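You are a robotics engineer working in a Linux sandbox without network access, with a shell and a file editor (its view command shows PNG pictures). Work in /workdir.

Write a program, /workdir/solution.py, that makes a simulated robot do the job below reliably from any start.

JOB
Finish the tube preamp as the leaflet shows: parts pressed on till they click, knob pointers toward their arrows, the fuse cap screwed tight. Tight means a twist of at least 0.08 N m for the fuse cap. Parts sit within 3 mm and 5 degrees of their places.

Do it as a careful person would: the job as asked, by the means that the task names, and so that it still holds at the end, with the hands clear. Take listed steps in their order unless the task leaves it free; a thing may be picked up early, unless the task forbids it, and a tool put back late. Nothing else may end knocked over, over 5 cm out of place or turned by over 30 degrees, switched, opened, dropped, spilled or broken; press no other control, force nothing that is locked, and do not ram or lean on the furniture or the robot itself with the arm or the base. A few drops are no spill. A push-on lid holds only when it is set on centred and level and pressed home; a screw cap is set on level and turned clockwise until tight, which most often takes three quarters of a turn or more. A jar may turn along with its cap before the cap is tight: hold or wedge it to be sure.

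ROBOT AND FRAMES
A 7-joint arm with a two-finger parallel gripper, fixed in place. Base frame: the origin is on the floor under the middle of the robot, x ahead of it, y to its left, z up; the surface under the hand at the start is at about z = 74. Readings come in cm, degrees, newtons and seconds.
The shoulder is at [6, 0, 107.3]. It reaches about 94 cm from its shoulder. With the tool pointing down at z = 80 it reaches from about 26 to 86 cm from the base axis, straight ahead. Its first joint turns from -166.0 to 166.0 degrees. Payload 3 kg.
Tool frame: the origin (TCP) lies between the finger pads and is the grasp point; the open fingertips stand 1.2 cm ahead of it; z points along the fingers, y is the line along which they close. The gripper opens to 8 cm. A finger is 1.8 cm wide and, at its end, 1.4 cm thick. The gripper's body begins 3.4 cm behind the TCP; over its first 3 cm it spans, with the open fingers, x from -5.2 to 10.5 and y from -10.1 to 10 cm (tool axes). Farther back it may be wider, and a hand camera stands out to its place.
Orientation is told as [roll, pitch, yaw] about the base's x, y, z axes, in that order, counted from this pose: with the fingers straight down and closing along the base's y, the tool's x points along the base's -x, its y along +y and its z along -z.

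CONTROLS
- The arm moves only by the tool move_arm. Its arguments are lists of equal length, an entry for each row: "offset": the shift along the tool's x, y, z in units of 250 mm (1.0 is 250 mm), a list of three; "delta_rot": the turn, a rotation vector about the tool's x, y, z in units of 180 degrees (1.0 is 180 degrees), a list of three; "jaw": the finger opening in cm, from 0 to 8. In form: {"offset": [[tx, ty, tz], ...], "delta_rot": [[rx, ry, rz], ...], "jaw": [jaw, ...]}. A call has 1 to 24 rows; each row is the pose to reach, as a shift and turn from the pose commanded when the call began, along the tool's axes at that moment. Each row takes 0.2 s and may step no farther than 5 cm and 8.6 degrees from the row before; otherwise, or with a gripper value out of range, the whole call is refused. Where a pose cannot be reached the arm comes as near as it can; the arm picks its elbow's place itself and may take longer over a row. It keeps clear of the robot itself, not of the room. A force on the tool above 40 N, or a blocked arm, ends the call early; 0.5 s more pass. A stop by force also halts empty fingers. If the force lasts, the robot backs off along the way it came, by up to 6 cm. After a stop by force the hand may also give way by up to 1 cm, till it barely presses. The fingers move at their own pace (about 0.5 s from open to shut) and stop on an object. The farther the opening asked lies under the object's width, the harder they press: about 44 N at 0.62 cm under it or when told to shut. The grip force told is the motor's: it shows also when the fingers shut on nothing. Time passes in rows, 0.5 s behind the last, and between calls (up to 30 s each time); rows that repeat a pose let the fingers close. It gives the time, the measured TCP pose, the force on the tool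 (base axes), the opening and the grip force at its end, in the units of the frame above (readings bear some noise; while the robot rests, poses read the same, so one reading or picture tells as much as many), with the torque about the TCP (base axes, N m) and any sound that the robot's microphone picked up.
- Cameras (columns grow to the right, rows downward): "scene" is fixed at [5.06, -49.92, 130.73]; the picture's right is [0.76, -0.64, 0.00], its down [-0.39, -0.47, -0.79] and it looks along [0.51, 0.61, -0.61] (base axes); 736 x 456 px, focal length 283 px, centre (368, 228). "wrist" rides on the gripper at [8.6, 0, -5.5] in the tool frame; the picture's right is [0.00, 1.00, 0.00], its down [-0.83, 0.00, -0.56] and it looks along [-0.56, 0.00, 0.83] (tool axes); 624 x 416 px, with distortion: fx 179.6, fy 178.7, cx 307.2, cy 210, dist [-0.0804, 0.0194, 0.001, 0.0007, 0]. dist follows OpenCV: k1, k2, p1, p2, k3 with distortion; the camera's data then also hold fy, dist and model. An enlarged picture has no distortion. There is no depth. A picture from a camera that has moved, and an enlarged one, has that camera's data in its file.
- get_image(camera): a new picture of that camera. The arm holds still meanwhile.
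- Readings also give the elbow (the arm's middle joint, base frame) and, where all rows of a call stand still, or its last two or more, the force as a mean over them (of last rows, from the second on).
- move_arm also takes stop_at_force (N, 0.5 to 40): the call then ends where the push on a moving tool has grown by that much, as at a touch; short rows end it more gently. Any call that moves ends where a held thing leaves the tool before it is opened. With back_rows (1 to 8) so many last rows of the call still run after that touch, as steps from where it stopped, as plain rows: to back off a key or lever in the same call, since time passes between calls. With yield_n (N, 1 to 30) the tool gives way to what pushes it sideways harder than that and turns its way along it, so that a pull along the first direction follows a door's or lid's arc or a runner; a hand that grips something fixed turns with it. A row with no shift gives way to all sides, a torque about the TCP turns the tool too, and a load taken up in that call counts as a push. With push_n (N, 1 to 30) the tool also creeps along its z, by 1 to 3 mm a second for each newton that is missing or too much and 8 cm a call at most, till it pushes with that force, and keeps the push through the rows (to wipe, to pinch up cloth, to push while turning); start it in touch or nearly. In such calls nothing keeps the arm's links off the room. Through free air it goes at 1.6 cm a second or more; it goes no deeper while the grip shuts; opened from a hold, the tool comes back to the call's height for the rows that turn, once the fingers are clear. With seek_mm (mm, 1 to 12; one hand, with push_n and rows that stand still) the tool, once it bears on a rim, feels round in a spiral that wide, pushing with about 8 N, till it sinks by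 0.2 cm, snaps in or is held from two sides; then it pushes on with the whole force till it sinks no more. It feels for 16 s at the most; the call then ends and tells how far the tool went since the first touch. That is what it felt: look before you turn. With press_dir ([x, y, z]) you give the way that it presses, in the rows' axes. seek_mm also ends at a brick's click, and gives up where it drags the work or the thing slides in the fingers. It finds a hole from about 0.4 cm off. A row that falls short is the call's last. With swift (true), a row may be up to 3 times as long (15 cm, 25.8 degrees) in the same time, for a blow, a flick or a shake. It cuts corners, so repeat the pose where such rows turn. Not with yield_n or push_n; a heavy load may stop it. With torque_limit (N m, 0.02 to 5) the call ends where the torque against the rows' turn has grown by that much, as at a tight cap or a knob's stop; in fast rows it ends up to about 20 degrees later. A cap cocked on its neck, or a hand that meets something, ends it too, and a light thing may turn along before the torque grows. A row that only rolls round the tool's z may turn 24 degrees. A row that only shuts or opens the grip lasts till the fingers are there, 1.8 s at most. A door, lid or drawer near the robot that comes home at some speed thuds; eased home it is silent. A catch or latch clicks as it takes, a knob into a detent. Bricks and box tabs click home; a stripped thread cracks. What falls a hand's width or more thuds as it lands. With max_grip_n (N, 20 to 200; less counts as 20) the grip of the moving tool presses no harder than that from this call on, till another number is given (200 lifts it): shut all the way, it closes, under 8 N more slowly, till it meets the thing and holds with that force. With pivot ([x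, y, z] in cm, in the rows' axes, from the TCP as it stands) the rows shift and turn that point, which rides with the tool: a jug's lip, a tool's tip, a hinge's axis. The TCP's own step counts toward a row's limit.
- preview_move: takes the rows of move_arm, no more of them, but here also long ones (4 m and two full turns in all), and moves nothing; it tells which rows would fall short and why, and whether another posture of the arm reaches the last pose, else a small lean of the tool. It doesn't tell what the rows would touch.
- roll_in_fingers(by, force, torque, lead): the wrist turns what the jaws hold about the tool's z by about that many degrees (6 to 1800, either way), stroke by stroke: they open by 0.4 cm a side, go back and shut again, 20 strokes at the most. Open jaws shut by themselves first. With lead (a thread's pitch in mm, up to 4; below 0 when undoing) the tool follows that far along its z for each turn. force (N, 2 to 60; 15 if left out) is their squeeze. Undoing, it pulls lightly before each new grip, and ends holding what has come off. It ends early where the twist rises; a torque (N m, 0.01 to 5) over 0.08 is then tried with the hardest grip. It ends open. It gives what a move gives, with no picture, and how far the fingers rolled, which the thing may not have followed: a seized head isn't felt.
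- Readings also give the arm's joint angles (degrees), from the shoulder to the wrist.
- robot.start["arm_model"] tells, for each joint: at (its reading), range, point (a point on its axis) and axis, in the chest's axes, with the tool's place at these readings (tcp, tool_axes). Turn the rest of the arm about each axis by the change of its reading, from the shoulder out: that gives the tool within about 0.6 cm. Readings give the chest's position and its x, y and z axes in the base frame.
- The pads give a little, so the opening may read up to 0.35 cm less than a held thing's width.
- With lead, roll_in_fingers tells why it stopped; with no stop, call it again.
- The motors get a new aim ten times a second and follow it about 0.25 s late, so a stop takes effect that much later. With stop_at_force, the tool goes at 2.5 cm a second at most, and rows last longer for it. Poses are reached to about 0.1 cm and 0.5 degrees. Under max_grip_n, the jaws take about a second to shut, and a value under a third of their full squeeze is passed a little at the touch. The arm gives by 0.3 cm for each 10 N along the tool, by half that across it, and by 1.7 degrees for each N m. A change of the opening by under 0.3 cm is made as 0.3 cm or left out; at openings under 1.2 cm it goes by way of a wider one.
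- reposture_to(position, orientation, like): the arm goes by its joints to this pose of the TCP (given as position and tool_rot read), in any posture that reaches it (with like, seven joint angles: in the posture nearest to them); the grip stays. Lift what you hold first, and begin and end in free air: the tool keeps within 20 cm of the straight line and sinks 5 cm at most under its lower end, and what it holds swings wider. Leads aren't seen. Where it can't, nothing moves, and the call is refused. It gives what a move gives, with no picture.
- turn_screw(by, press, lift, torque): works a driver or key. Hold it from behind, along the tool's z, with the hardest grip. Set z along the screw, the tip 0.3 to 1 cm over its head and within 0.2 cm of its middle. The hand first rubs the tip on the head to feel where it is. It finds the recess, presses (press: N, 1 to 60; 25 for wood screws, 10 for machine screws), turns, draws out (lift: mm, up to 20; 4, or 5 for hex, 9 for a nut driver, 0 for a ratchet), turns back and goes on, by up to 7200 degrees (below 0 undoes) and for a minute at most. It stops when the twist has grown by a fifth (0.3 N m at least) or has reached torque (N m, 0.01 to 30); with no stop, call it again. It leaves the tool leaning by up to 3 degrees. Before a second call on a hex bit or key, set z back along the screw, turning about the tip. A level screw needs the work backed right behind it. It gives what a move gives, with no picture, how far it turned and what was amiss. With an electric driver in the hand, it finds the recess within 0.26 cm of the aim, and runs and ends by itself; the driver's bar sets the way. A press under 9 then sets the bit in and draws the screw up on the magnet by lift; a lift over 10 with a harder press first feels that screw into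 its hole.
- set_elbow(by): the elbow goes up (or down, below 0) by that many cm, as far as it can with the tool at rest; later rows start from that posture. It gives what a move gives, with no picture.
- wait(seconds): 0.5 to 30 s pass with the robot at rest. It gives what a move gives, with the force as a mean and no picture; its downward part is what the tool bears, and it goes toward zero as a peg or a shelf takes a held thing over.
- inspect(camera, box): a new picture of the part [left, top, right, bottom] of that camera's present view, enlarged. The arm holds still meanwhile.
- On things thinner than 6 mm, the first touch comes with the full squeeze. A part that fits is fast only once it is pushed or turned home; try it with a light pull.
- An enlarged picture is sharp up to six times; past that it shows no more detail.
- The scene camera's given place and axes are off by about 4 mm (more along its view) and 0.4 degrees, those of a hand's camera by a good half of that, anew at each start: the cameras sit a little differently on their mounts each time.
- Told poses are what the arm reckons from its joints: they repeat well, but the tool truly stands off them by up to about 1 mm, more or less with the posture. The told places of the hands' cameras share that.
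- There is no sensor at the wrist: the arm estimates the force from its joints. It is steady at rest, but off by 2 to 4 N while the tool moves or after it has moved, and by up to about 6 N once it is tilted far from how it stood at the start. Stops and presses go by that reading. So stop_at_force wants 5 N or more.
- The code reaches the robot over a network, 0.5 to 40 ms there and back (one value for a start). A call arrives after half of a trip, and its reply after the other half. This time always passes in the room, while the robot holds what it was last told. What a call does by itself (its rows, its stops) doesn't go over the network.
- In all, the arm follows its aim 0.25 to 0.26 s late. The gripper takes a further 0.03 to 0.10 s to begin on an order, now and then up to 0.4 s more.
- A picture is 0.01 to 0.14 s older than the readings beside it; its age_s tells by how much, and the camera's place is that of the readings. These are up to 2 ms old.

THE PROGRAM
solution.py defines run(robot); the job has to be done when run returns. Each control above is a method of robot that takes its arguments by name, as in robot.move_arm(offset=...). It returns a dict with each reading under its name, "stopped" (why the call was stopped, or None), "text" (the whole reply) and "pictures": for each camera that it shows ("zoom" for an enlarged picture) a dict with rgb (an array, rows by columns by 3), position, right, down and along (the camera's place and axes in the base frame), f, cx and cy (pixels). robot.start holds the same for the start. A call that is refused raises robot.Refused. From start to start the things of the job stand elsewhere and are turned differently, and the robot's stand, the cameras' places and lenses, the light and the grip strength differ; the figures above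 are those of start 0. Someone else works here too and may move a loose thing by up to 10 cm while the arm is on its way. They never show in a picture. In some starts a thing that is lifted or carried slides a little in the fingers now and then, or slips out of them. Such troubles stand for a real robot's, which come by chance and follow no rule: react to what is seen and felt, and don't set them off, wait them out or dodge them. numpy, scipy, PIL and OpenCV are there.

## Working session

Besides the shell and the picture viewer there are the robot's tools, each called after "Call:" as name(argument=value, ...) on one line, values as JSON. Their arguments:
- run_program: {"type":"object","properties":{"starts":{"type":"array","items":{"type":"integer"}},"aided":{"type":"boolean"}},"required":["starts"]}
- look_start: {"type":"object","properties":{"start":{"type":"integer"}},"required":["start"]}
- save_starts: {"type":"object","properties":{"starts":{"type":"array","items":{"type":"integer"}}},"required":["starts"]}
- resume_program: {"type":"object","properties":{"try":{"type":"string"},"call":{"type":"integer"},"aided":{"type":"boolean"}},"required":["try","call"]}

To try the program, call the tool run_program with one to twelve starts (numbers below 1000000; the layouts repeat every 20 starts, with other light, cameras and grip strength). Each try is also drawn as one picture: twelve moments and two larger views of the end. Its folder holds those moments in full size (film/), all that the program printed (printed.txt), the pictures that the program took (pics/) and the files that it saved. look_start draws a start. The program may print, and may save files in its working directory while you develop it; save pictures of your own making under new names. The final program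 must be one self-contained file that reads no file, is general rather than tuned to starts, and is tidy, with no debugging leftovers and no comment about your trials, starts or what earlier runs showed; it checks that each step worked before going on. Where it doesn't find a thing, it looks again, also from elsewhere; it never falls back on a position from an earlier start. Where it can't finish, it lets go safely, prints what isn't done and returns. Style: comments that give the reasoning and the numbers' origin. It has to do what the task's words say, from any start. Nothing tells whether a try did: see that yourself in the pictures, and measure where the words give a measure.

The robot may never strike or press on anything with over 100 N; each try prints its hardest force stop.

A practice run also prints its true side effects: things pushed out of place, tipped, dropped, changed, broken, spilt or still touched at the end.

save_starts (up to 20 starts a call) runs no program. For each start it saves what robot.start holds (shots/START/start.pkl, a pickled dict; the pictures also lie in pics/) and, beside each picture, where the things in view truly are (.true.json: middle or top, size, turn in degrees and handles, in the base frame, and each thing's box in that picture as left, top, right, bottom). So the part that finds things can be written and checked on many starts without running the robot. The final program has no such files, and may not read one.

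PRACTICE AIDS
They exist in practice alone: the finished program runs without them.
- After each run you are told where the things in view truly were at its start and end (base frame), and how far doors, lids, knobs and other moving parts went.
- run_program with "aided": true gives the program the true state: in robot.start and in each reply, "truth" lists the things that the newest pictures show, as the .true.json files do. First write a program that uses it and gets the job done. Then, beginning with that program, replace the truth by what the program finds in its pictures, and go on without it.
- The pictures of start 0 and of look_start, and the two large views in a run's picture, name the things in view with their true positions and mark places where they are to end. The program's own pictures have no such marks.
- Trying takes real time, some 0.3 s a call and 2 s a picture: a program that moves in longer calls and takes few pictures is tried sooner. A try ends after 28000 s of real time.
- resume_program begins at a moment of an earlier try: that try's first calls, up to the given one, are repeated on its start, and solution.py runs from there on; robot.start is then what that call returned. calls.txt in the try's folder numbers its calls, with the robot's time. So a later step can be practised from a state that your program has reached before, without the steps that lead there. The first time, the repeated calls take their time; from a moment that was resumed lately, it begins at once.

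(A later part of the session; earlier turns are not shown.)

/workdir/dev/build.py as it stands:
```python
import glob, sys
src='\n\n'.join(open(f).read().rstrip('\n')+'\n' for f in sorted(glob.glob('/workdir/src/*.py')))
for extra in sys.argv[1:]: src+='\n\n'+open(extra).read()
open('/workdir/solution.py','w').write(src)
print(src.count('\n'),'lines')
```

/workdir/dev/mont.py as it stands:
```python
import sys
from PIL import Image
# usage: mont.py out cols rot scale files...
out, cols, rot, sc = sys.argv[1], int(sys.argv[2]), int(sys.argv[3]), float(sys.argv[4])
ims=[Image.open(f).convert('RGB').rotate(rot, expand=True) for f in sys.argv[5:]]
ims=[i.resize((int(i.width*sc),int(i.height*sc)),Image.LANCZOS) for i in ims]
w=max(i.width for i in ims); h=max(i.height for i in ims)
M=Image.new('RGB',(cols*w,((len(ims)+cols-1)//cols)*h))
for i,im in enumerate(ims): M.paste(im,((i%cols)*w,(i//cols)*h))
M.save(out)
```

Call:
run_program(starts=[230,227,216], aided=true)

```text
start 230: the program ran to its end; ended at 966 s after 623 calls; force stops 0; side effects: none; picture: runs/043_start230/film.png
truly, at the start (base frame, cm): preamp chassis middle [61.6, 17.8, 78.9], turned 115.0 degrees; small tube middle [57.5, 49.0, 76.1], turned -59.0 degrees; small tube middle [79.5, 47.1, 75.5], turned 170.0 degrees; small tube middle [50.7, 42.1, 75.1], turned -41.0 degrees; tube shield middle [61.5, 39.8, 77.2], turned -90.0 degrees; tube shield middle [68.5, 39.8, 77.2], turned -90.0 degrees; tube shield middle [75.5, 39.8, 77.2], turned -90.0 degrees; large tube middle [76.5, -10.4, 78.9], turned -90.0 degrees; plug-in transformer middle [76.5, -3.8, 77.9], turned -90.0 degrees; gain knob middle [69.0, -3.8, 75.5], turned -90.0 degrees; level knob middle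 [62.0, -3.8, 75.5], turned -90.0 degrees; fuse cap middle [68.0, -10.4, 76.1], turned -90.0 degrees
truly, at the end (base frame, cm): preamp chassis middle [61.6, 17.8, 78.9], turned 115.0 degrees; small tube middle [65.8, 8.8, 81.8], turned -103.0 degrees; small tube middle [63.3, 14.2, 81.8], turned -44.0 degrees; small tube middle [60.8, 19.7, 81.8], turned -26.0 degrees; tube shield middle [63.3, 14.2, 81.7], turned 39.0 degrees; tube shield middle [60.8, 19.7, 81.7], turned -15.0 degrees; tube shield middle [65.8, 8.8, 81.7], turned 24.0 degrees; large tube middle [56.7, 15.6, 83.2], turned -179.0 degrees; plug-in transformer middle [59.8, 9.3, 82.2], turned 0.0 degrees; gain knob middle [69.7, 12.2, 80.0], turned 115.0 degrees; level knob middle [66.4, 19.5, 80.0], turned 115.0 degrees; fuse cap middle [61.3, 28.1, 80.9], turned -7.0 degrees; preamp leaflet middle [96.7, 18.0, 87.3], turned -89.0 degrees; tube tray middle [69.0, 43.0, 74.9], turned -90.0 degrees; fittings tray middle [69.0, -7.0, 74.9], turned -90.0 degrees; green plug middle [88.7, -8.0, 75.1], turned -90.0 degrees
The preamp is finished.

start 227: the program ran to its end; ended at 809 s after 540 calls; force stops 0; side effects: none; picture: runs/043_start227/film.png
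truly, at the start (base frame, cm): preamp chassis middle [66.3, 17.9, 78.9], turned -1.0 degrees; small tube middle [56.5, 46.5, 77.8], turned -90.0 degrees; small tube middle [75.7, 37.4, 76.0], turned 101.0 degrees; small tube middle [65.4, 57.9, 75.1], turned 101.0 degrees; tube shield middle [56.5, 39.8, 77.2], turned -90.0 degrees; tube shield middle [63.5, 39.8, 77.2], turned -90.0 degrees; tube shield middle [70.5, 39.8, 77.2], turned -90.0 degrees; large tube middle [70.4, -10.4, 78.9], turned -91.0 degrees; plug-in transformer middle [70.6, -3.8, 77.9], turned -91.0 degrees; gain knob middle [63.1, -3.7, 75.5], turned -91.0 degrees; level knob middle [56.1, -3.5, 75.5], turned -91.0 degrees; fuse cap middle [62.0, -10.3, 76.1], turned -91.0 degrees; fittings tray middle [63.0, -6.9, 74.9], turned -91.0 degrees
truly, at the end (base frame, cm): preamp chassis middle [66.3, 17.9, 78.9], turned -1.0 degrees; small tube middle [68.3, 17.9, 81.8], turned 138.0 degrees; small tube middle [56.3, 18.1, 81.8], turned -91.0 degrees; small tube middle [62.3, 18.0, 81.8], turned 15.0 degrees; tube shield middle [56.3, 18.1, 81.7], turned 34.0 degrees; tube shield middle [62.3, 18.0, 81.7], turned -31.0 degrees; tube shield middle [68.3, 17.9, 81.7], turned -121.0 degrees; large tube middle [66.4, 23.3, 83.2], turned -92.0 degrees; plug-in transformer middle [59.4, 23.2, 82.2], turned 64.0 degrees; gain knob middle [57.7, 13.0, 80.0], turned 0.0 degrees; level knob middle [65.7, 12.9, 80.0], turned -1.0 degrees; fuse cap middle [75.7, 13.7, 80.9], turned -3.0 degrees; fittings tray middle [63.0, -6.9, 74.9], turned -91.0 degrees; preamp leaflet middle [92.3, 18.8, 87.3], turned -92.0 degrees; green plug middle [83.7, -8.0, 75.1], turned -90.0 degrees; green plug middle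 [83.7, -12.0, 75.1], turned -90.0 degrees
The preamp is finished.

start 216: the program ran to its end; ended at 945 s after 614 calls; force stops 0; side effects: none; picture: runs/043_start216/film.png
truly, at the start (base frame, cm): preamp chassis middle [64.2, 3.4, 78.9], turned 92.0 degrees; fuse middle [55.5, -25.4, 76.1], turned -90.0 degrees; small tube middle [53.0, 32.5, 75.5], turned 0.0 degrees; small tube middle [74.0, 33.9, 75.9], turned -148.0 degrees; small tube middle [74.4, 25.5, 75.8], turned 116.0 degrees; tube shield middle [56.5, 24.8, 77.2], turned -90.0 degrees; tube shield middle [63.5, 24.8, 77.2], turned -90.0 degrees; tube shield middle [70.5, 24.8, 77.2], turned -90.0 degrees; large tube middle [71.5, -25.4, 78.9], turned -90.0 degrees; plug-in transformer middle [71.5, -18.8, 77.9], turned -90.0 degrees; gain knob middle [64.0, -18.8, 75.5], turned -90.0 degrees; level knob middle [57.0, -18.8, 75.5], turned -90.0 degrees; fuse cap middle [63.0, -25.4, 76.1], turned -90.0 degrees; tube tray middle [64.0, 28.0, 74.9], turned -90.0 degrees; teal t-shirt middle [67.2, 58.2, 78.8], its own corners (two of the hem, then the upper outer ends) [[68.1, 48.8, 74.7], [65.3, 59.2, 74.6], [80.2, 50.1, 75.6], [61.3, 51.3, 74.5]], the middle of its top edge [70.5, 69.2, 74.9], 12% lying open
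truly, at the end (base frame, cm): preamp chassis middle [64.2, 3.5, 78.9], turned 92.0 degrees; small tube middle [64.5, -6.5, 81.8], turned -82.0 degrees; small tube middle [64.3, -0.5, 81.8], turned 5.0 degrees; small tube middle [64.1, 5.5, 81.8], turned 131.0 degrees; tube shield middle [64.5, -6.5, 81.7], turned 112.0 degrees; tube shield middle [64.1, 5.5, 81.7], turned -68.0 degrees; tube shield middle [64.3, -0.5, 81.7], turned 61.0 degrees; large tube middle [58.8, 3.3, 83.2], turned 167.0 degrees; plug-in transformer middle [59.2, -3.7, 82.2], turned -53.0 degrees; gain knob middle [69.5, -4.9, 80.0], turned 93.0 degrees; level knob middle [69.2, 3.1, 80.0], turned 92.0 degrees; fuse cap middle [67.8, 13.1, 80.9], turned -40.0 degrees; preamp leaflet middle [93.3, 2.5, 87.3], turned -89.0 degrees; fittings tray middle [64.0, -22.0, 74.9], turned -90.0 degrees; tube tray middle [64.0, 28.0, 74.9], turned -90.0 degrees; green plug middle [83.7, -23.0, 75.1], turned -90.0 degrees
The preamp is finished.
```

```bash
cd /workdir; for s in 230 227 216; do echo == $s; grep -A6 "TAKE small tube.*ends" runs/043_start$s/trace.txt | cut -c1-260; done
cat > solution.py <<'E'
def run(robot):
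    s = robot.start
    print({k: s.get(k) for k in ('position', 'tool_rot', 'force', 'gripper_width', 'grip_force', 'stopped')})
    r = robot.inspect(camera='wrist', box=[200, 150, 420, 297])
    r = robot.get_image(camera='wrist')
    print([(t['name'], t['centre'], t['yaw']) for t in r.get('truth', []) if t['name'] in ('small tube', 'tube tray')])
E
sed -n 200,240p runs/042_start230/calls.txt | tr '\n' ';'; echo; awk '{printf "%s:%s%s ", $1,$2,substr($4,1,1)} END{print ""}' runs/042_start227/calls.txt | cut -c700-2900
```

```text
== 230
[c143 p32 t187] TAKE small tube [57.49 48.95 76.04] ends tilt 3 short 0.70 open 7.04 room 0.35
    refit small tube True shift [0.02 0.03 0.  ] turn 0.8 true-est [-0.    0.02  0.06] tilt 93/94
    feel_to True miss [ 0.04 -0.03  0.02] F [-1.7, 2.5, 2.2] w 7.06
    feel_to True miss [-0.01  0.05 -0.03] F [-1.9, 1.8, 3.6] w 7.06
    SHUT -> width 5.24 tool [57.47 48.93 76.76] F [-1.8, 1.7, 3.6]
[c154 p33 t207]  SET DOWN lying [39.38 45.99 75.05]
    feel_to True miss [-0.03  0.04  0.06] F [1.2, -0.3, 0.4] w 5.24
--
[c206 p37 t294] TAKE small tube [79.51 47.18 75.42] ends tilt 40 short 0.93 open 6.87 room -0.15
    refit small tube True shift [-0.03 -0.04  0.14] turn 1.0 true-est [ 0.02 -0.04 -0.05] tilt 90/90
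    feel_to True miss [-0.   -0.01  0.04] F [-0.2, 1.0, 3.6] w 6.83
    feel_to True miss [ 0.01  0.07 -0.09] F [-1.1, 2.8, 2.0] w 6.83
    SHUT -> width 5.24 tool [79.4  47.07 76.38] F [-2.2, 2.2, 1.3]
[c215 p38 t313]  SET DOWN lying [ 49.24 -24.03  75.05]
    feel_to True miss [ 0.05 -0.   -0.03] F [-1.1, 2.8, 1.3] w 5.22
== 227
[c99 p28 t114] TAKE small tube [65.45 57.76 75.05] ends tilt 37 short 0.92 open 6.70 room 0.35
    refit small tube True shift [ 0.01 -0.02 -0.04] turn 0.8 true-est [-0.06  0.16  0.09] tilt 90/89
    feel_to True miss [ 0.04 -0.01  0.09] F [0.3, -2.6, 0.2] w 6.69
    feel_to True miss [-0.05 -0.04 -0.1 ] F [1.4, -1.6, -0.1] w 6.69
    SHUT -> width 5.21 tool [65.48 57.77 76.04] F [1.4, -1.5, -0.3]
[c108 p29 t130]  SET DOWN lying [39.24 44.26 75.05]
    feel_to True miss [0.04 0.05 0.08] F [-0.2, -0.2, 0.4] w 5.21
== 216
[c144 p32 t181] TAKE small tube [74.07 33.79 76.04] ends tilt 3 short 0.74 open 7.28 room 0.35
    refit small tube True shift [-0.02  0.04 -0.12] turn 0.3 true-est [-0.05  0.07 -0.02] tilt 101/100
    feel_to True miss [-0.03  0.   -0.04] F [-0.3, 0.2, 1.1] w 7.27
    feel_to True miss [-0.03 -0.08  0.07] F [-0.4, -0.1, -0.3] w 7.27
    SHUT -> width 5.22 tool [74.08 33.84 76.71] F [-0.4, 0.0, 0.0]
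[c153 p33 t197]  SET DOWN lying [36.74 12.2  75.05]
    feel_to True miss [-0.01 -0.07 -0.05] F [-0.4, 0.0, 0.5] w 5.22
--
[c205 p37 t279] TAKE small tube [53.   32.51 75.41] ends tilt 15 short 1.03 open 7.07 room -0.05
    refit small tube True shift [ 0.06 -0.04  0.11] turn 1.7 true-est [-0.07  0.02 -0.01] tilt 90/91
    feel_to True miss [-0.    0.   -0.03] F [-0.1, 0.6, 0.4] w 7.04
    feel_to True miss [ 0.02  0.   -0.02] F [-0.6, 0.3, 1.0] w 7.04
    SHUT -> width 5.24 tool [52.75 32.42 76.41] F [-0.6, 0.2, 1.0]
[c215 p38 t299]  SET DOWN lying [ 41.59 -34.63  75.05]
    feel_to True miss [-0.03  0.    0.01] F [-0.1, -0.1, 0.5] w 5.24
200 293.9 s move_arm;201 295.0 s move_arm;202 296.7 s move_arm;203 299.0 s move_arm;204 300.3 s move_arm;205 301.9 s move_arm;206 303.2 s move_arm;207 312.4 s move_arm;208 313.4 s move_arm;209 314.1 s move_arm;210 314.1 s inspect;211 316.9 s move_arm;212 318.3 s move_arm;213 319.4 s move_arm;214 321.1 s move_arm;215 322.3 s move_arm;216 323.5 s move_arm;217 325.8 s move_arm;218 326.5 s move_arm;219 327.3 s move_arm;220 327.3 s inspect;221 331.1 s move_arm;222 331.8 s move_arm;223 332.5 s move_arm;224 332.6 s inspect;225 343.4 s move_arm;226 344.3 s move_arm;227 345.1 s move_arm;228 345.1 s inspect;229 347.9 s move_arm;230 349.4 s move_arm;231 350.1 s move_arm;232 351.2 s move_arm;233 353.0 s move_arm;234 354.3 s move_arm;235 355.5 s move_arm;236 357.9 s move_arm;237 358.6 s move_arm;238 359.3 s move_arm;239 359.4 s inspect;240 363.1 s move_arm;
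m 81:99.4i 82:103.1m 83:103.8m 84:104.5m 85:104.5i 86:107.7m 87:108.6m 88:109.3m 89:109.3i 90:112.4m 91:114.3m 92:115.4m 93:116.2m 94:116.2i 95:116.9m 96:119.8m 97:122.5m 98:123.2m 99:124.0m 100:124.0i 101:132.7m 102:133.6m 103:134.3m 104:134.3i 105:137.1m 106:138.4m 107:139.7m 108:141.2m 109:142.3m 110:143.6m 111:147.9m 112:149.2m 113:150.7m 114:152.8m 115:154.1m 116:155.8m 117:157.1m 118:158.3m 119:159.0m 120:159.8m 121:159.8i 122:160.7m 123:162.2m 124:162.9m 125:163.6m 126:163.6i 127:167.9m 128:170.7m 129:171.7m 130:172.4m 131:172.4i 132:175.1m 133:176.3m 134:177.6m 135:178.9m 136:180.6m 137:181.7m 138:184.0m 139:184.7m 140:185.4m 141:185.4i 142:186.3m 143:187.8m 144:188.6m 145:189.3m 146:189.3i 147:192.0m 148:194.3m 149:195.0m 150:195.7m 151:195.7i 152:199.1m 153:200.0m 154:200.7m 155:200.7i 156:204.8m 157:208.9m 158:209.7m 159:210.4m 160:210.4i 161:214.8m 162:215.9m 163:216.7m 164:216.7i 165:218.2m 166:219.1m 167:219.8m 168:219.8i 169:225.9m 170:230.2m 171:231.0m 172:231.7m 173:231.7i 174:234.4m 175:235.6m 176:236.9m 177:238.6m 178:239.9m 179:244.4m 180:245.1m 181:246.7m 182:249.0m 183:250.3m 184:252.1m 185:253.4m 186:257.9m 187:261.4m 188:264.7m 189:265.6m 190:266.4m 191:266.4i 192:269.1m 193:270.4m 194:271.7m 195:273.3m 196:274.4m 197:275.3m 198:278.6m 199:281.9m 200:283.2m 201:285.0m 202:286.9m 203:288.3m 204:289.8m 205:290.9m 206:291.9m 207:293.6m 208:294.3m 209:295.0m 210:295.0i 211:297.6m 212:298.7m 213:299.4m 214:299.4i 215:303.6m 216:304.3m 217:305.0m 218:305.0i 219:306.4m 220:307.5m 221:309.2m 222:310.5m 223:312.5m 224:313.6m 225:314.3m 226:314.3i 227:315.3m 228:317.6m 229:318.3m 230:319.0m 231:319.0i 232:324.6m 233:325.5m 234:326.3m 235:326.3i 236:329.0m 237:330.4m 238:331.7m 239:333.2m 240:334.5m 241:339.0m 242:339.7m 243:341.2m 244:343.2m 245:344.5m 246:346.2m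 247:347.5m 248:348.9m 249:352.6m 250:353.3m 251:354.0m 252:354.0i 253:356.8m 254:358.1m 255:359.4m 256:360.9m 257:362.2m 258:363.2m 259:366.7m 260:367.4m 261:368.1m 262:368.1i 263:368.9m 264:368.9i 265:371.3m 266:372.0m 267:372.8m 268:373.6m 269:374.3m 270:376.2m 271:377.5m 272:379.6m 273:381.7m 274:383.8m 275:385.9m 276:386.7m 277:388.4m 278:390.1m 279:391.4m 280:394.0m 281:394.9m 282:395.
```

Call:
resume_program(try="042_start230", call=213, aided=true)

```text
start 230: the program ran to its end; ended at 320 s after 2 calls; force stops 0; side effects: pa tray l is still touched; picture: runs/044_start230/film.png
truly, at the start (base frame, cm): preamp chassis middle [61.6, 17.8, 78.9], turned 115.0 degrees; small tube middle [57.5, 49.0, 76.1], turned -59.0 degrees; small tube middle [79.5, 47.1, 75.5], turned 170.0 degrees; small tube middle [50.7, 42.1, 75.1], turned -41.0 degrees; tube shield middle [61.5, 39.8, 77.2], turned -90.0 degrees; tube shield middle [68.5, 39.8, 77.2], turned -90.0 degrees; tube shield middle [75.5, 39.8, 77.2], turned -90.0 degrees; large tube middle [76.5, -10.4, 78.9], turned -90.0 degrees; plug-in transformer middle [76.5, -3.8, 77.9], turned -90.0 degrees; gain knob middle [69.0, -3.8, 75.5], turned -90.0 degrees; level knob middle [62.0, -3.8, 75.5], turned -90.0 degrees; fuse cap middle [68.0, -10.4, 76.1], turned -90.0 degrees
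truly, at the end (base frame, cm): preamp chassis middle [61.6, 17.8, 78.9], turned 115.0 degrees; small tube middle [40.0, 20.0, 76.6], turned 137.0 degrees; small tube middle [79.5, 47.2, 75.5], turned 170.0 degrees; small tube middle [40.2, 39.9, 76.6], turned -46.0 degrees; tube shield middle [61.5, 39.8, 77.2], turned -90.0 degrees; tube shield middle [48.0, 46.0, 76.7], turned 80.0 degrees; yellow plug middle [88.7, 49.0, 75.1], turned -90.0 degrees; yellow plug middle [88.7, 45.0, 75.1], turned -90.0 degrees; red plug middle [88.7, 53.0, 75.1], turned -90.0 degrees; tube tray middle [69.0, 43.0, 74.9], turned -90.0 degrees; red plug middle [88.7, 57.0, 75.1], turned -90.0 degrees; narrow lead tray middle [96.0, 51.0, 74.4], turned -90.0 degrees; yellow patch lead middle [98.4, 47.0, 74.8]; red patch lead middle [98.4, 55.0, 74.8]; t-shirt basket middle [74.5, 74.0, 78.2], turned 0.0 degrees; teal t-shirt middle [72.2, 73.2, 78.8], its own corners (two of the hem, then the upper outer ends) [[73.1, 63.8, 74.7], [70.3, 74.2, 74.6], [85.2, 65.1, 75.6], [66.3, 66.3, 74.5]], the middle of its top edge [75.5, 84.2, 74.9], 12% lying open
{'position': [79.26, 47.18, 76.22], 'tool_rot': [-3.1, 38.9, 177.3], 'force': [-1.1, 0.9, 8.8], 'gripper_width': 7.34, 'grip_force': 0.6, 'stopped': None}
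[('small tube', [40.0, 20.0, 76.6], 137.0), ('small tube', [79.5, 47.2, 75.5], 170.0), ('small tube', [40.2, 39.9, 76.6], -46.0), ('tube tray', [69.0, 43.0, 74.9], -90.0)]
```

Call:
resume_program(try="042_start230", call=232, aided=true)

```text
start 230: the program ran to its end; ended at 351 s after 2 calls; force stops 0; side effects: pa tray l is still touched; picture: runs/045_start230/film.png
truly, at the start (base frame, cm): preamp chassis middle [61.6, 17.8, 78.9], turned 115.0 degrees; small tube middle [57.5, 49.0, 76.1], turned -59.0 degrees; small tube middle [79.5, 47.1, 75.5], turned 170.0 degrees; small tube middle [50.7, 42.1, 75.1], turned -41.0 degrees; tube shield middle [61.5, 39.8, 77.2], turned -90.0 degrees; tube shield middle [68.5, 39.8, 77.2], turned -90.0 degrees; tube shield middle [75.5, 39.8, 77.2], turned -90.0 degrees; large tube middle [76.5, -10.4, 78.9], turned -90.0 degrees; plug-in transformer middle [76.5, -3.8, 77.9], turned -90.0 degrees; gain knob middle [69.0, -3.8, 75.5], turned -90.0 degrees; level knob middle [62.0, -3.8, 75.5], turned -90.0 degrees; fuse cap middle [68.0, -10.4, 76.1], turned -90.0 degrees
truly, at the end (base frame, cm): preamp chassis middle [61.6, 17.8, 78.9], turned 115.0 degrees; small tube middle [40.0, 20.0, 76.6], turned 137.0 degrees; small tube middle [79.4, 47.2, 75.5], turned 170.0 degrees; small tube middle [40.2, 39.9, 76.6], turned -46.0 degrees; tube shield middle [48.0, 46.0, 76.7], turned 80.0 degrees; yellow plug middle [88.7, 49.0, 75.1], turned -90.0 degrees; yellow plug middle [88.7, 45.0, 75.1], turned -90.0 degrees; red plug middle [88.7, 53.0, 75.1], turned -90.0 degrees; tube tray middle [68.9, 43.0, 74.9], turned -90.0 degrees; red plug middle [88.7, 57.0, 75.1], turned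 -90.0 degrees; narrow lead tray middle [96.0, 51.0, 74.4], turned -90.0 degrees; yellow patch lead middle [98.4, 47.0, 74.8]; red patch lead middle [98.4, 55.0, 74.8]; t-shirt basket middle [74.5, 74.0, 78.2], turned 0.0 degrees; teal t-shirt middle [72.2, 73.2, 78.8], its own corners (two of the hem, then the upper outer ends) [[73.1, 63.8, 74.7], [70.3, 74.2, 74.6], [85.2, 65.1, 75.6], [66.3, 66.3, 74.5]], the middle of its top edge [75.5, 84.2, 74.9], 12% lying open; preamp leaflet middle [96.7, 18.0, 87.3], turned -89.0 degrees
{'position': [79.27, 47.19, 76.17], 'tool_rot': [-2.5, 40.2, 174.6], 'force': [0.1, 2.7, 8.3], 'gripper_width': 6.83, 'grip_force': 0.4, 'stopped': None}
[('small tube', [40.0, 20.0, 76.6], 137.0), ('small tube', [79.4, 47.2, 75.5], 170.0), ('small tube', [40.2, 39.9, 76.6], -46.0), ('tube tray', [68.9, 43.0, 74.9], -90.0)]
```

Call:
resume_program(try="042_start227", call=134, aided=true)

```text
start 227: the program ran to its end; ended at 178 s after 2 calls; force stops 0; side effects: none; picture: runs/046_start227/film.png
truly, at the start (base frame, cm): preamp chassis middle [66.3, 17.9, 78.9], turned -1.0 degrees; small tube middle [56.5, 46.5, 77.8], turned -90.0 degrees; small tube middle [75.7, 37.4, 76.0], turned 101.0 degrees; small tube middle [65.4, 57.9, 75.1], turned 101.0 degrees; tube shield middle [56.5, 39.8, 77.2], turned -90.0 degrees; tube shield middle [63.5, 39.8, 77.2], turned -90.0 degrees; tube shield middle [70.5, 39.8, 77.2], turned -90.0 degrees; large tube middle [70.4, -10.4, 78.9], turned -91.0 degrees; plug-in transformer middle [70.6, -3.8, 77.9], turned -91.0 degrees; gain knob middle [63.1, -3.7, 75.5], turned -91.0 degrees; level knob middle [56.1, -3.5, 75.5], turned -91.0 degrees; fuse cap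 middle [62.0, -10.3, 76.1], turned -91.0 degrees; fittings tray middle [63.0, -6.9, 74.9], turned -91.0 degrees
truly, at the end (base frame, cm): preamp chassis middle [66.3, 17.9, 78.9], turned -1.0 degrees; fuse middle [54.5, -10.1, 76.1], turned -91.0 degrees; small tube middle [56.5, 46.5, 77.8], turned -90.0 degrees; small tube middle [75.7, 37.4, 76.0], turned 101.0 degrees; small tube middle [36.6, 41.8, 75.1], turned 136.0 degrees; tube shield middle [56.5, 39.8, 77.2], turned -90.0 degrees; tube shield middle [63.5, 39.8, 77.2], turned -90.0 degrees; tube shield middle [70.5, 39.8, 77.2], turned -90.0 degrees; large tube middle [70.4, -10.4, 78.9], turned -91.0 degrees; plug-in transformer middle [70.6, -3.8, 77.9], turned -91.0 degrees; gain knob middle [63.1, -3.7, 75.5], turned -91.0 degrees; level knob middle [56.1, -3.5, 75.5], turned -91.0 degrees; fuse cap middle [62.0, -10.3, 76.1], turned -91.0 degrees; tube tray middle [64.0, 43.0, 74.9], turned -90.0 degrees; teal t-shirt middle [67.2, 73.2, 78.8], its own corners (two of the hem, then the upper outer ends) [[68.1, 63.8, 74.7], [65.3, 74.2, 74.6], [80.2, 65.1, 75.6], [61.3, 66.3, 74.5]], the middle of its top edge [70.5, 84.2, 74.9], 12% lying open; t-shirt basket middle [69.5, 74.0, 78.2], turned 0.0 degrees
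{'position': [41.89, 46.75, 75.93], 'tool_rot': [-0.3, -24.0, -129.7], 'force': [-0.9, 1.3, 0.4], 'gripper_width': 0.0, 'grip_force': 24.6, 'stopped': None}
[('small tube', [56.5, 46.5, 77.8], -90.0), ('small tube', [75.7, 37.4, 76.0], 101.0), ('small tube', [36.6, 41.8, 75.1], 136.0), ('tube tray', [64.0, 43.0, 74.9], -90.0)]
```

```bash
cd /workdir; python3 - <<'E'
import glob, subprocess
calls=[l.split() for l in open('runs/042_start227/calls.txt') if l.strip()]
ins=[c for c in calls if c[3]=='inspect']
pics=sorted(glob.glob('runs/042_start227/pics/*_zoom.png'))
sel=[(c[0],c[1],p) for c,p in zip(ins,pics) if 100<int(c[0])<255]
print([s[0] for s in sel])
subprocess.run(['python3','dev/mont.py','/tmp/m227.png','5','0','0.5']+[s[2] for s in sel])
E
grep -n "FORCE_STEP" solution.py | head -3
```

```text
['104', '121', '126', '131', '141', '146', '151', '155', '160', '164', '168', '173', '191', '210', '214', '218', '226', '231', '235', '252']
```

View /tmp/m227.png

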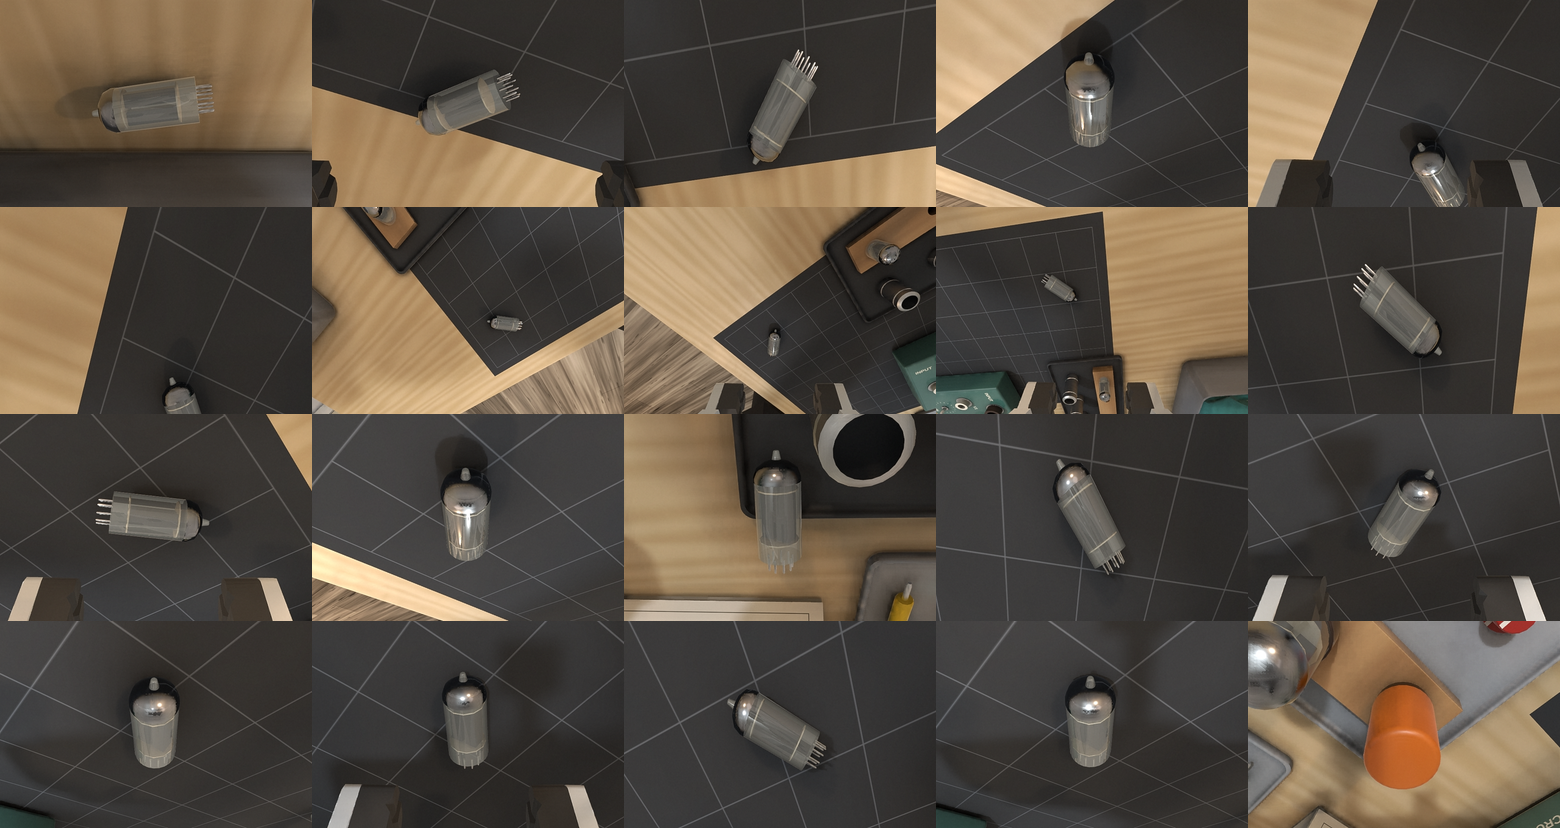

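Call:
resume_program(try="042_start227", call=219, aided=true)

```text
start 227: the program ran to its end; ended at 306 s after 2 calls; force stops 0; side effects: none; picture: runs/047_start227/film.png
truly, at the start (base frame, cm): preamp chassis middle [66.3, 17.9, 78.9], turned -1.0 degrees; small tube middle [56.5, 46.5, 77.8], turned -90.0 degrees; small tube middle [75.7, 37.4, 76.0], turned 101.0 degrees; small tube middle [65.4, 57.9, 75.1], turned 101.0 degrees; tube shield middle [56.5, 39.8, 77.2], turned -90.0 degrees; tube shield middle [63.5, 39.8, 77.2], turned -90.0 degrees; tube shield middle [70.5, 39.8, 77.2], turned -90.0 degrees; large tube middle [70.4, -10.4, 78.9], turned -91.0 degrees; plug-in transformer middle [70.6, -3.8, 77.9], turned -91.0 degrees; gain knob middle [63.1, -3.7, 75.5], turned -91.0 degrees; level knob middle [56.1, -3.5, 75.5], turned -91.0 degrees; fuse cap middle [62.0, -10.3, 76.1], turned -91.0 degrees; fittings tray middle [63.0, -6.9, 74.9], turned -91.0 degrees
truly, at the end (base frame, cm): preamp chassis middle [66.3, 17.9, 78.9], turned -1.0 degrees; small tube middle [56.5, 46.5, 77.8], turned -90.0 degrees; small tube middle [37.1, 24.0, 75.0], turned 131.0 degrees; small tube middle [37.2, 42.1, 76.6], turned 149.0 degrees; tube shield middle [56.5, 39.8, 77.2], turned -90.0 degrees; tube shield middle [63.5, 39.8, 77.2], turned -90.0 degrees; tube shield middle [70.5, 39.8, 77.2], turned -90.0 degrees; large tube middle [70.4, -10.4, 78.9], turned -91.0 degrees; plug-in transformer middle [70.6, -3.8, 77.9], turned -91.0 degrees; gain knob middle [63.1, -3.7, 75.5], turned -91.0 degrees; level knob middle [56.1, -3.5, 75.5], turned -91.0 degrees; fuse cap middle [62.0, -10.3, 76.1], turned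 -91.0 degrees; tube tray middle [64.0, 43.0, 74.9], turned -90.0 degrees; fittings tray middle [63.0, -6.9, 74.9], turned -91.0 degrees
{'position': [36.03, 22.98, 81.36], 'tool_rot': [0.4, -26.6, 41.0], 'force': [1.2, 0.2, 1.3], 'gripper_width': 3.75, 'grip_force': 0.0, 'stopped': None}
[('small tube', [56.5, 46.5, 77.8], -90.0), ('small tube', [37.1, 24.0, 75.0], 131.0), ('small tube', [37.2, 42.1, 76.6], 149.0), ('tube tray', [64.0, 43.0, 74.9], -90.0)]
```

```bash
cd /workdir; sed -n 1071,1108p dev/final_042.py; sed -n 1603,1630p dev/final_042.py; awk '{printf "%s:%s%s ", $1,$2,substr($4,1,1)} END{print ""}' runs/041_start216/calls.txt | cut -c900-3200
```

```text
    def follow(self, tools, **options):
        """Runs through tool poses; returns False where a call was stopped or fell short."""
        # 20 rows of 7 degrees stay under the half turn that a rotation vector can tell.
        for rows in np.array_split(tools, -(-len(tools) // 20)):
            lead_in = straight_line(self.tool, rows[0], 4.5, 8)
            if len(lead_in) > 3:
                return False
            self.note(self.robot.move_arm(**self.rows(np.vstack([lead_in, rows[1:]])), **options))
            if self.stopped:
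                return False
        return True

    def move(self, goal, step=1.5, **options):
        return self.follow(straight_line(self.tool, goal, step), **options)

    def stay(self, rows, **options):
        self.follow(np.tile(self.tool, (rows, 1, 1)), **options)

    def set_jaw(self, opening, **options):
        self.jaw = min(opening, OPEN)
        self.stay(3, **options)

    def misses(self, goal, distance, angle):
        return (length(goal[:3, 3] - self.tool[:3, 3]) > distance
                or length(turn_between(self.tool, goal)) > angle)

    def settle(self, goal):
        """Moves to a pose and trims away what the joints' friction leaves, about 0.1 cm."""
        for _ in range(4):
            if not self.move(goal) or not self.misses(goal, 0.06, 0.4):
                return

    def feel_to(self, goal):
        """Moves slowly, ready to stop at a touch; returns whether it got there."""
        for _ in range(2):  # a stop that the noise has caused does not come twice in a row
            if self.move(goal, 0.5, stop_at_force=FORCE_STEP):
                break
        return not self.misses(goal, 0.3, 2)
    def travel(self, goal, joints=None):
        """Brings the tool to a pose by a way that is clear of all that is known."""
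        if joints is None:
            joints = self.arm.model.solve(goal[None])[0][0]
        route = self.planner.route(goal, joints)
        if route is None or not self.take_route(*route, goal):
            self.world.dead_ends.append(goal)
            raise Blocked("the hand did not get where it was sent")

    def take_route(self, top, across, last, goal):
        """Goes up, across and down; returns whether the hand has arrived."""
        arm = self.arm
        if arm.misses(top, 0.3, 2):
            arm.move(top, 2.5)
            self.check_hold()
        arm.follow(across)
        self.check_hold()
        if arm.misses(across[-1], 1, 3):
            # The arm has run into a joint's limit. A change of posture may sink by 5 and
            # swing wide, so it is made well above everything.
            arm.move(at_least(arm.tool, TABLE + 30), 2.5)
            high = at_least(across[-1], TABLE + 30), last
            if not (arm.reposture(*high) or arm.reposture(*arm.home) and arm.reposture(*high)):
                return False
        arm.move(goal, 2.5)
        self.check_hold()
        return not arm.misses(goal, 1, 3)

2m 101:126.3m 102:127.0m 103:127.0i 104:130.0m 105:131.1m 106:132.4m 107:134.1m 108:135.4m 109:136.5m 110:139.2m 111:141.9m 112:143.2m 113:144.9m 114:147.4m 115:148.7m 116:150.4m 117:151.7m 118:152.9m 119:153.8m 120:154.5m 121:155.2m 122:155.3i 123:156.5m 124:157.4m 125:158.1m 126:158.1i 127:163.6m 128:166.7m 129:167.4m 130:168.2m 131:168.2i 132:170.9m 133:172.2m 134:173.6m 135:175.3m 136:176.4m 137:179.5m 138:182.4m 139:183.1m 140:184.7m 141:186.7m 142:188.0m 143:189.5m 144:190.6m 145:198.0m 146:198.7m 147:199.4m 148:199.4i 149:202.2m 150:203.3m 151:204.6m 152:206.3m 153:207.7m 154:208.9m 155:212.2m 156:215.5m 157:218.6m 158:220.9m 159:222.4m 160:224.5m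 161:225.8m 162:227.5m 163:228.8m 164:229.9m 165:232.2m 166:232.9m 167:233.6m 168:233.7i 169:234.6m 170:236.1m 171:236.8m 172:237.5m 173:237.5i 174:243.2m 175:244.1m 176:244.8m 177:244.8i 178:247.8m 179:249.1m 180:250.4m 181:251.9m 182:253.2m 183:254.2m 184:256.9m 185:259.6m 186:260.5m 187:262.0m 188:264.0m 189:265.3m 190:267.0m 191:268.3m 192:275.3m 193:279.2m 194:280.3m 195:281.0m 196:281.1i 197:284.0m 198:285.3m 199:286.6m 200:287.9m 201:289.7m 202:291.0m 203:292.0m 204:293.4m 205:294.3m 206:295.0m 207:295.0i 208:295.9m 209:297.4m 210:298.1m 211:298.9m 212:298.9i 213:304.1m 214:305.0m 215:305.7m 216:305.7i 217:316.8m 218:318.1m 219:318.8m 220:319.5m 221:319.6i 222:322.3m 223:323.6m 224:324.9m 225:326.7m 226:328.0m 227:330.7m 228:331.6m 229:333.1m 230:335.3m 231:336.6m 232:338.3m 233:339.6m 234:347.7m 235:348.4m 236:349.1m 237:349.1i 238:352.1m 239:353.4m 240:354.7m 241:356.2m 242:357.5m 243:358.7m 244:363.2m 245:367.7m 246:369.2m 247:370.7m 248:372.9m 249:374.2m 250:375.9m 251:377.2m 252:378.2m 253:379.3m 254:380.1m 255:380.8m 256:380.8i 257:382.3m 258:383.2m 259:383.9m 260:383.9i 261:388.9m 262:389.6m 263:390.3m 264:390.3i 265:394.4m 266:395.1m 267:395.8m 268:395.8i 269:398.6m 270:399.7m 271:401.0m 272:402.7m 273:404.0m 274:405.0m 275:408.1m 276:411.0m 277:412.1m 278:413.8m 279:415.7m 280:417.0m 281:418.5m 282:419.8m 283:421.1m 284:425.2m 285:426.0m 286:426.7m 287:426.7i 288:429.6m 289:430.8m 290:432.1m 291:433.6m 292:434.7m 293:435.6m 294:438.3m 295:439.1m 296:439.8m 297:439.8i 298:440.5m 299:440.5i 300:443.0m 301:443.7m 302:445.6m 303:447.3m 304:450.1m 305:451.4m 306:453.6m 307:455.7m 308:457.8m 309:458.5m
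```

Call:
resume_program(try="041_start216", call=200, aided=true)

```text
start 216: the program ran to its end; ended at 288 s after 2 calls; force stops 0; side effects: none; picture: runs/048_start216/film.png
truly, at the start (base frame, cm): preamp chassis middle [64.2, 3.4, 78.9], turned 92.0 degrees; fuse middle [55.5, -25.4, 76.1], turned -90.0 degrees; small tube middle [53.0, 32.5, 75.5], turned 0.0 degrees; small tube middle [74.0, 33.9, 75.9], turned -148.0 degrees; small tube middle [74.4, 25.5, 75.8], turned 116.0 degrees; tube shield middle [56.5, 24.8, 77.2], turned -90.0 degrees; tube shield middle [63.5, 24.8, 77.2], turned -90.0 degrees; tube shield middle [70.5, 24.8, 77.2], turned -90.0 degrees; large tube middle [71.5, -25.4, 78.9], turned -90.0 degrees; plug-in transformer middle [71.5, -18.8, 77.9], turned -90.0 degrees; gain knob middle [64.0, -18.8, 75.5], turned -90.0 degrees; level knob middle [57.0, -18.8, 75.5], turned -90.0 degrees; fuse cap middle [63.0, -25.4, 76.1], turned -90.0 degrees; tube tray middle [64.0, 28.0, 74.9], turned -90.0 degrees; teal t-shirt middle [67.2, 58.2, 78.8], its own corners (two of the hem, then the upper outer ends) [[68.1, 48.8, 74.7], [65.3, 59.2, 74.6], [80.2, 50.1, 75.6], [61.3, 51.3, 74.5]], the middle of its top edge [70.5, 69.2, 74.9], 12% lying open
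truly, at the end (base frame, cm): preamp chassis middle [64.2, 3.4, 78.9], turned 92.0 degrees; small tube middle [52.5, 32.4, 75.6], turned 0.0 degrees; small tube middle [45.1, 11.1, 76.6], turned 134.0 degrees; small tube middle [41.2, 31.2, 76.6], turned 70.0 degrees; tube shield middle [56.2, 24.7, 77.2], turned -90.0 degrees; tube shield middle [63.3, 24.7, 77.2], turned -90.0 degrees; large tube middle [71.5, -25.4, 78.9], turned -90.0 degrees; plug-in transformer middle [71.5, -18.8, 77.9], turned -90.0 degrees; gain knob middle [64.0, -18.8, 75.5], turned -90.0 degrees; level knob middle [57.0, -18.8, 75.5], turned -90.0 degrees; fuse cap middle [63.0, -25.4, 76.1], turned -90.0 degrees; tube tray middle [63.6, 27.9, 74.9], turned -90.0 degrees; teal t-shirt middle [67.2, 58.2, 78.8], its own corners (two of the hem, then the upper outer ends) [[68.1, 48.8, 74.7], [65.3, 59.2, 74.6], [80.2, 50.1, 75.6], [61.3, 51.3, 74.5]], the middle of its top edge [70.5, 69.2, 74.9], 12% lying open; t-shirt basket middle [69.5, 59.0, 78.2], turned 0.0 degrees; narrow lead tray middle [91.0, 36.0, 74.4], turned -90.0 degrees; yellow patch lead middle [93.4, 32.0, 74.8]
{'position': [53.04, 32.48, 75.91], 'tool_rot': [3.9, -1.7, 179.7], 'force': [-0.6, 0.3, 0.0], 'gripper_width': 7.22, 'grip_force': 0.0, 'stopped': None}
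[('small tube', [52.5, 32.4, 75.6], 0.0), ('small tube', [45.1, 11.1, 76.6], 134.0), ('small tube', [41.2, 31.2, 76.6], 70.0), ('tube tray', [63.6, 27.9, 74.9], -90.0)]
```

Call:
resume_program(try="042_start230", call=251, aided=true)

```text
start 230: the program ran to its end; ended at 383 s after 2 calls; force stops 0; side effects: pa tray l is still touched; picture: runs/049_start230/film.png
truly, at the start (base frame, cm): preamp chassis middle [61.6, 17.8, 78.9], turned 115.0 degrees; small tube middle [57.5, 49.0, 76.1], turned -59.0 degrees; small tube middle [79.5, 47.1, 75.5], turned 170.0 degrees; small tube middle [50.7, 42.1, 75.1], turned -41.0 degrees; tube shield middle [61.5, 39.8, 77.2], turned -90.0 degrees; tube shield middle [68.5, 39.8, 77.2], turned -90.0 degrees; tube shield middle [75.5, 39.8, 77.2], turned -90.0 degrees; large tube middle [76.5, -10.4, 78.9], turned -90.0 degrees; plug-in transformer middle [76.5, -3.8, 77.9], turned -90.0 degrees; gain knob middle [69.0, -3.8, 75.5], turned -90.0 degrees; level knob middle [62.0, -3.8, 75.5], turned -90.0 degrees; fuse cap middle [68.0, -10.4, 76.1], turned -90.0 degrees
truly, at the end (base frame, cm): preamp chassis middle [61.6, 17.8, 78.9], turned 115.0 degrees; small tube middle [40.0, 20.0, 76.6], turned 137.0 degrees; small tube middle [79.4, 47.2, 75.5], turned 170.0 degrees; small tube middle [40.2, 39.9, 76.6], turned -46.0 degrees; tube shield middle [61.4, 39.8, 77.2], turned -90.0 degrees; tube shield middle [48.0, 46.0, 76.7], turned 80.0 degrees; yellow plug middle [88.7, 49.0, 75.1], turned -90.0 degrees; yellow plug middle [88.7, 45.0, 75.1], turned -90.0 degrees; red plug middle [88.7, 53.0, 75.1], turned -90.0 degrees; tube tray middle [68.9, 43.0, 74.9], turned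 -90.0 degrees; red plug middle [88.7, 57.0, 75.1], turned -90.0 degrees; narrow lead tray middle [96.0, 51.0, 74.4], turned -90.0 degrees; yellow patch lead middle [98.4, 47.0, 74.8]; red patch lead middle [98.4, 55.0, 74.8]; t-shirt basket middle [74.5, 74.0, 78.2], turned 0.0 degrees; teal t-shirt middle [72.2, 73.2, 78.8], its own corners (two of the hem, then the upper outer ends) [[73.1, 63.8, 74.7], [70.3, 74.2, 74.6], [85.2, 65.1, 75.6], [66.3, 66.3, 74.5]], the middle of its top edge [75.5, 84.2, 74.9], 12% lying open
{'position': [79.25, 47.25, 76.05], 'tool_rot': [-0.5, 38.5, 176.9], 'force': [-2.6, 3.6, 6.5], 'gripper_width': 6.85, 'grip_force': 0.7, 'stopped': None}
[('small tube', [40.0, 20.0, 76.6], 137.0), ('small tube', [79.4, 47.2, 75.5], 170.0), ('small tube', [40.2, 39.9, 76.6], -46.0), ('tube tray', [68.9, 43.0, 74.9], -90.0)]
```

```bash
cd /workdir; python3 dev/build.py; md5sum solution.py dev/final_042.py runs/042_start230/solution.py
```

```text
2200 lines
18132496848860d66b6d97032c45b2f9  solution.py
18132496848860d66b6d97032c45b2f9  dev/final_042.py
18132496848860d66b6d97032c45b2f9  runs/042_start230/solution.py
```

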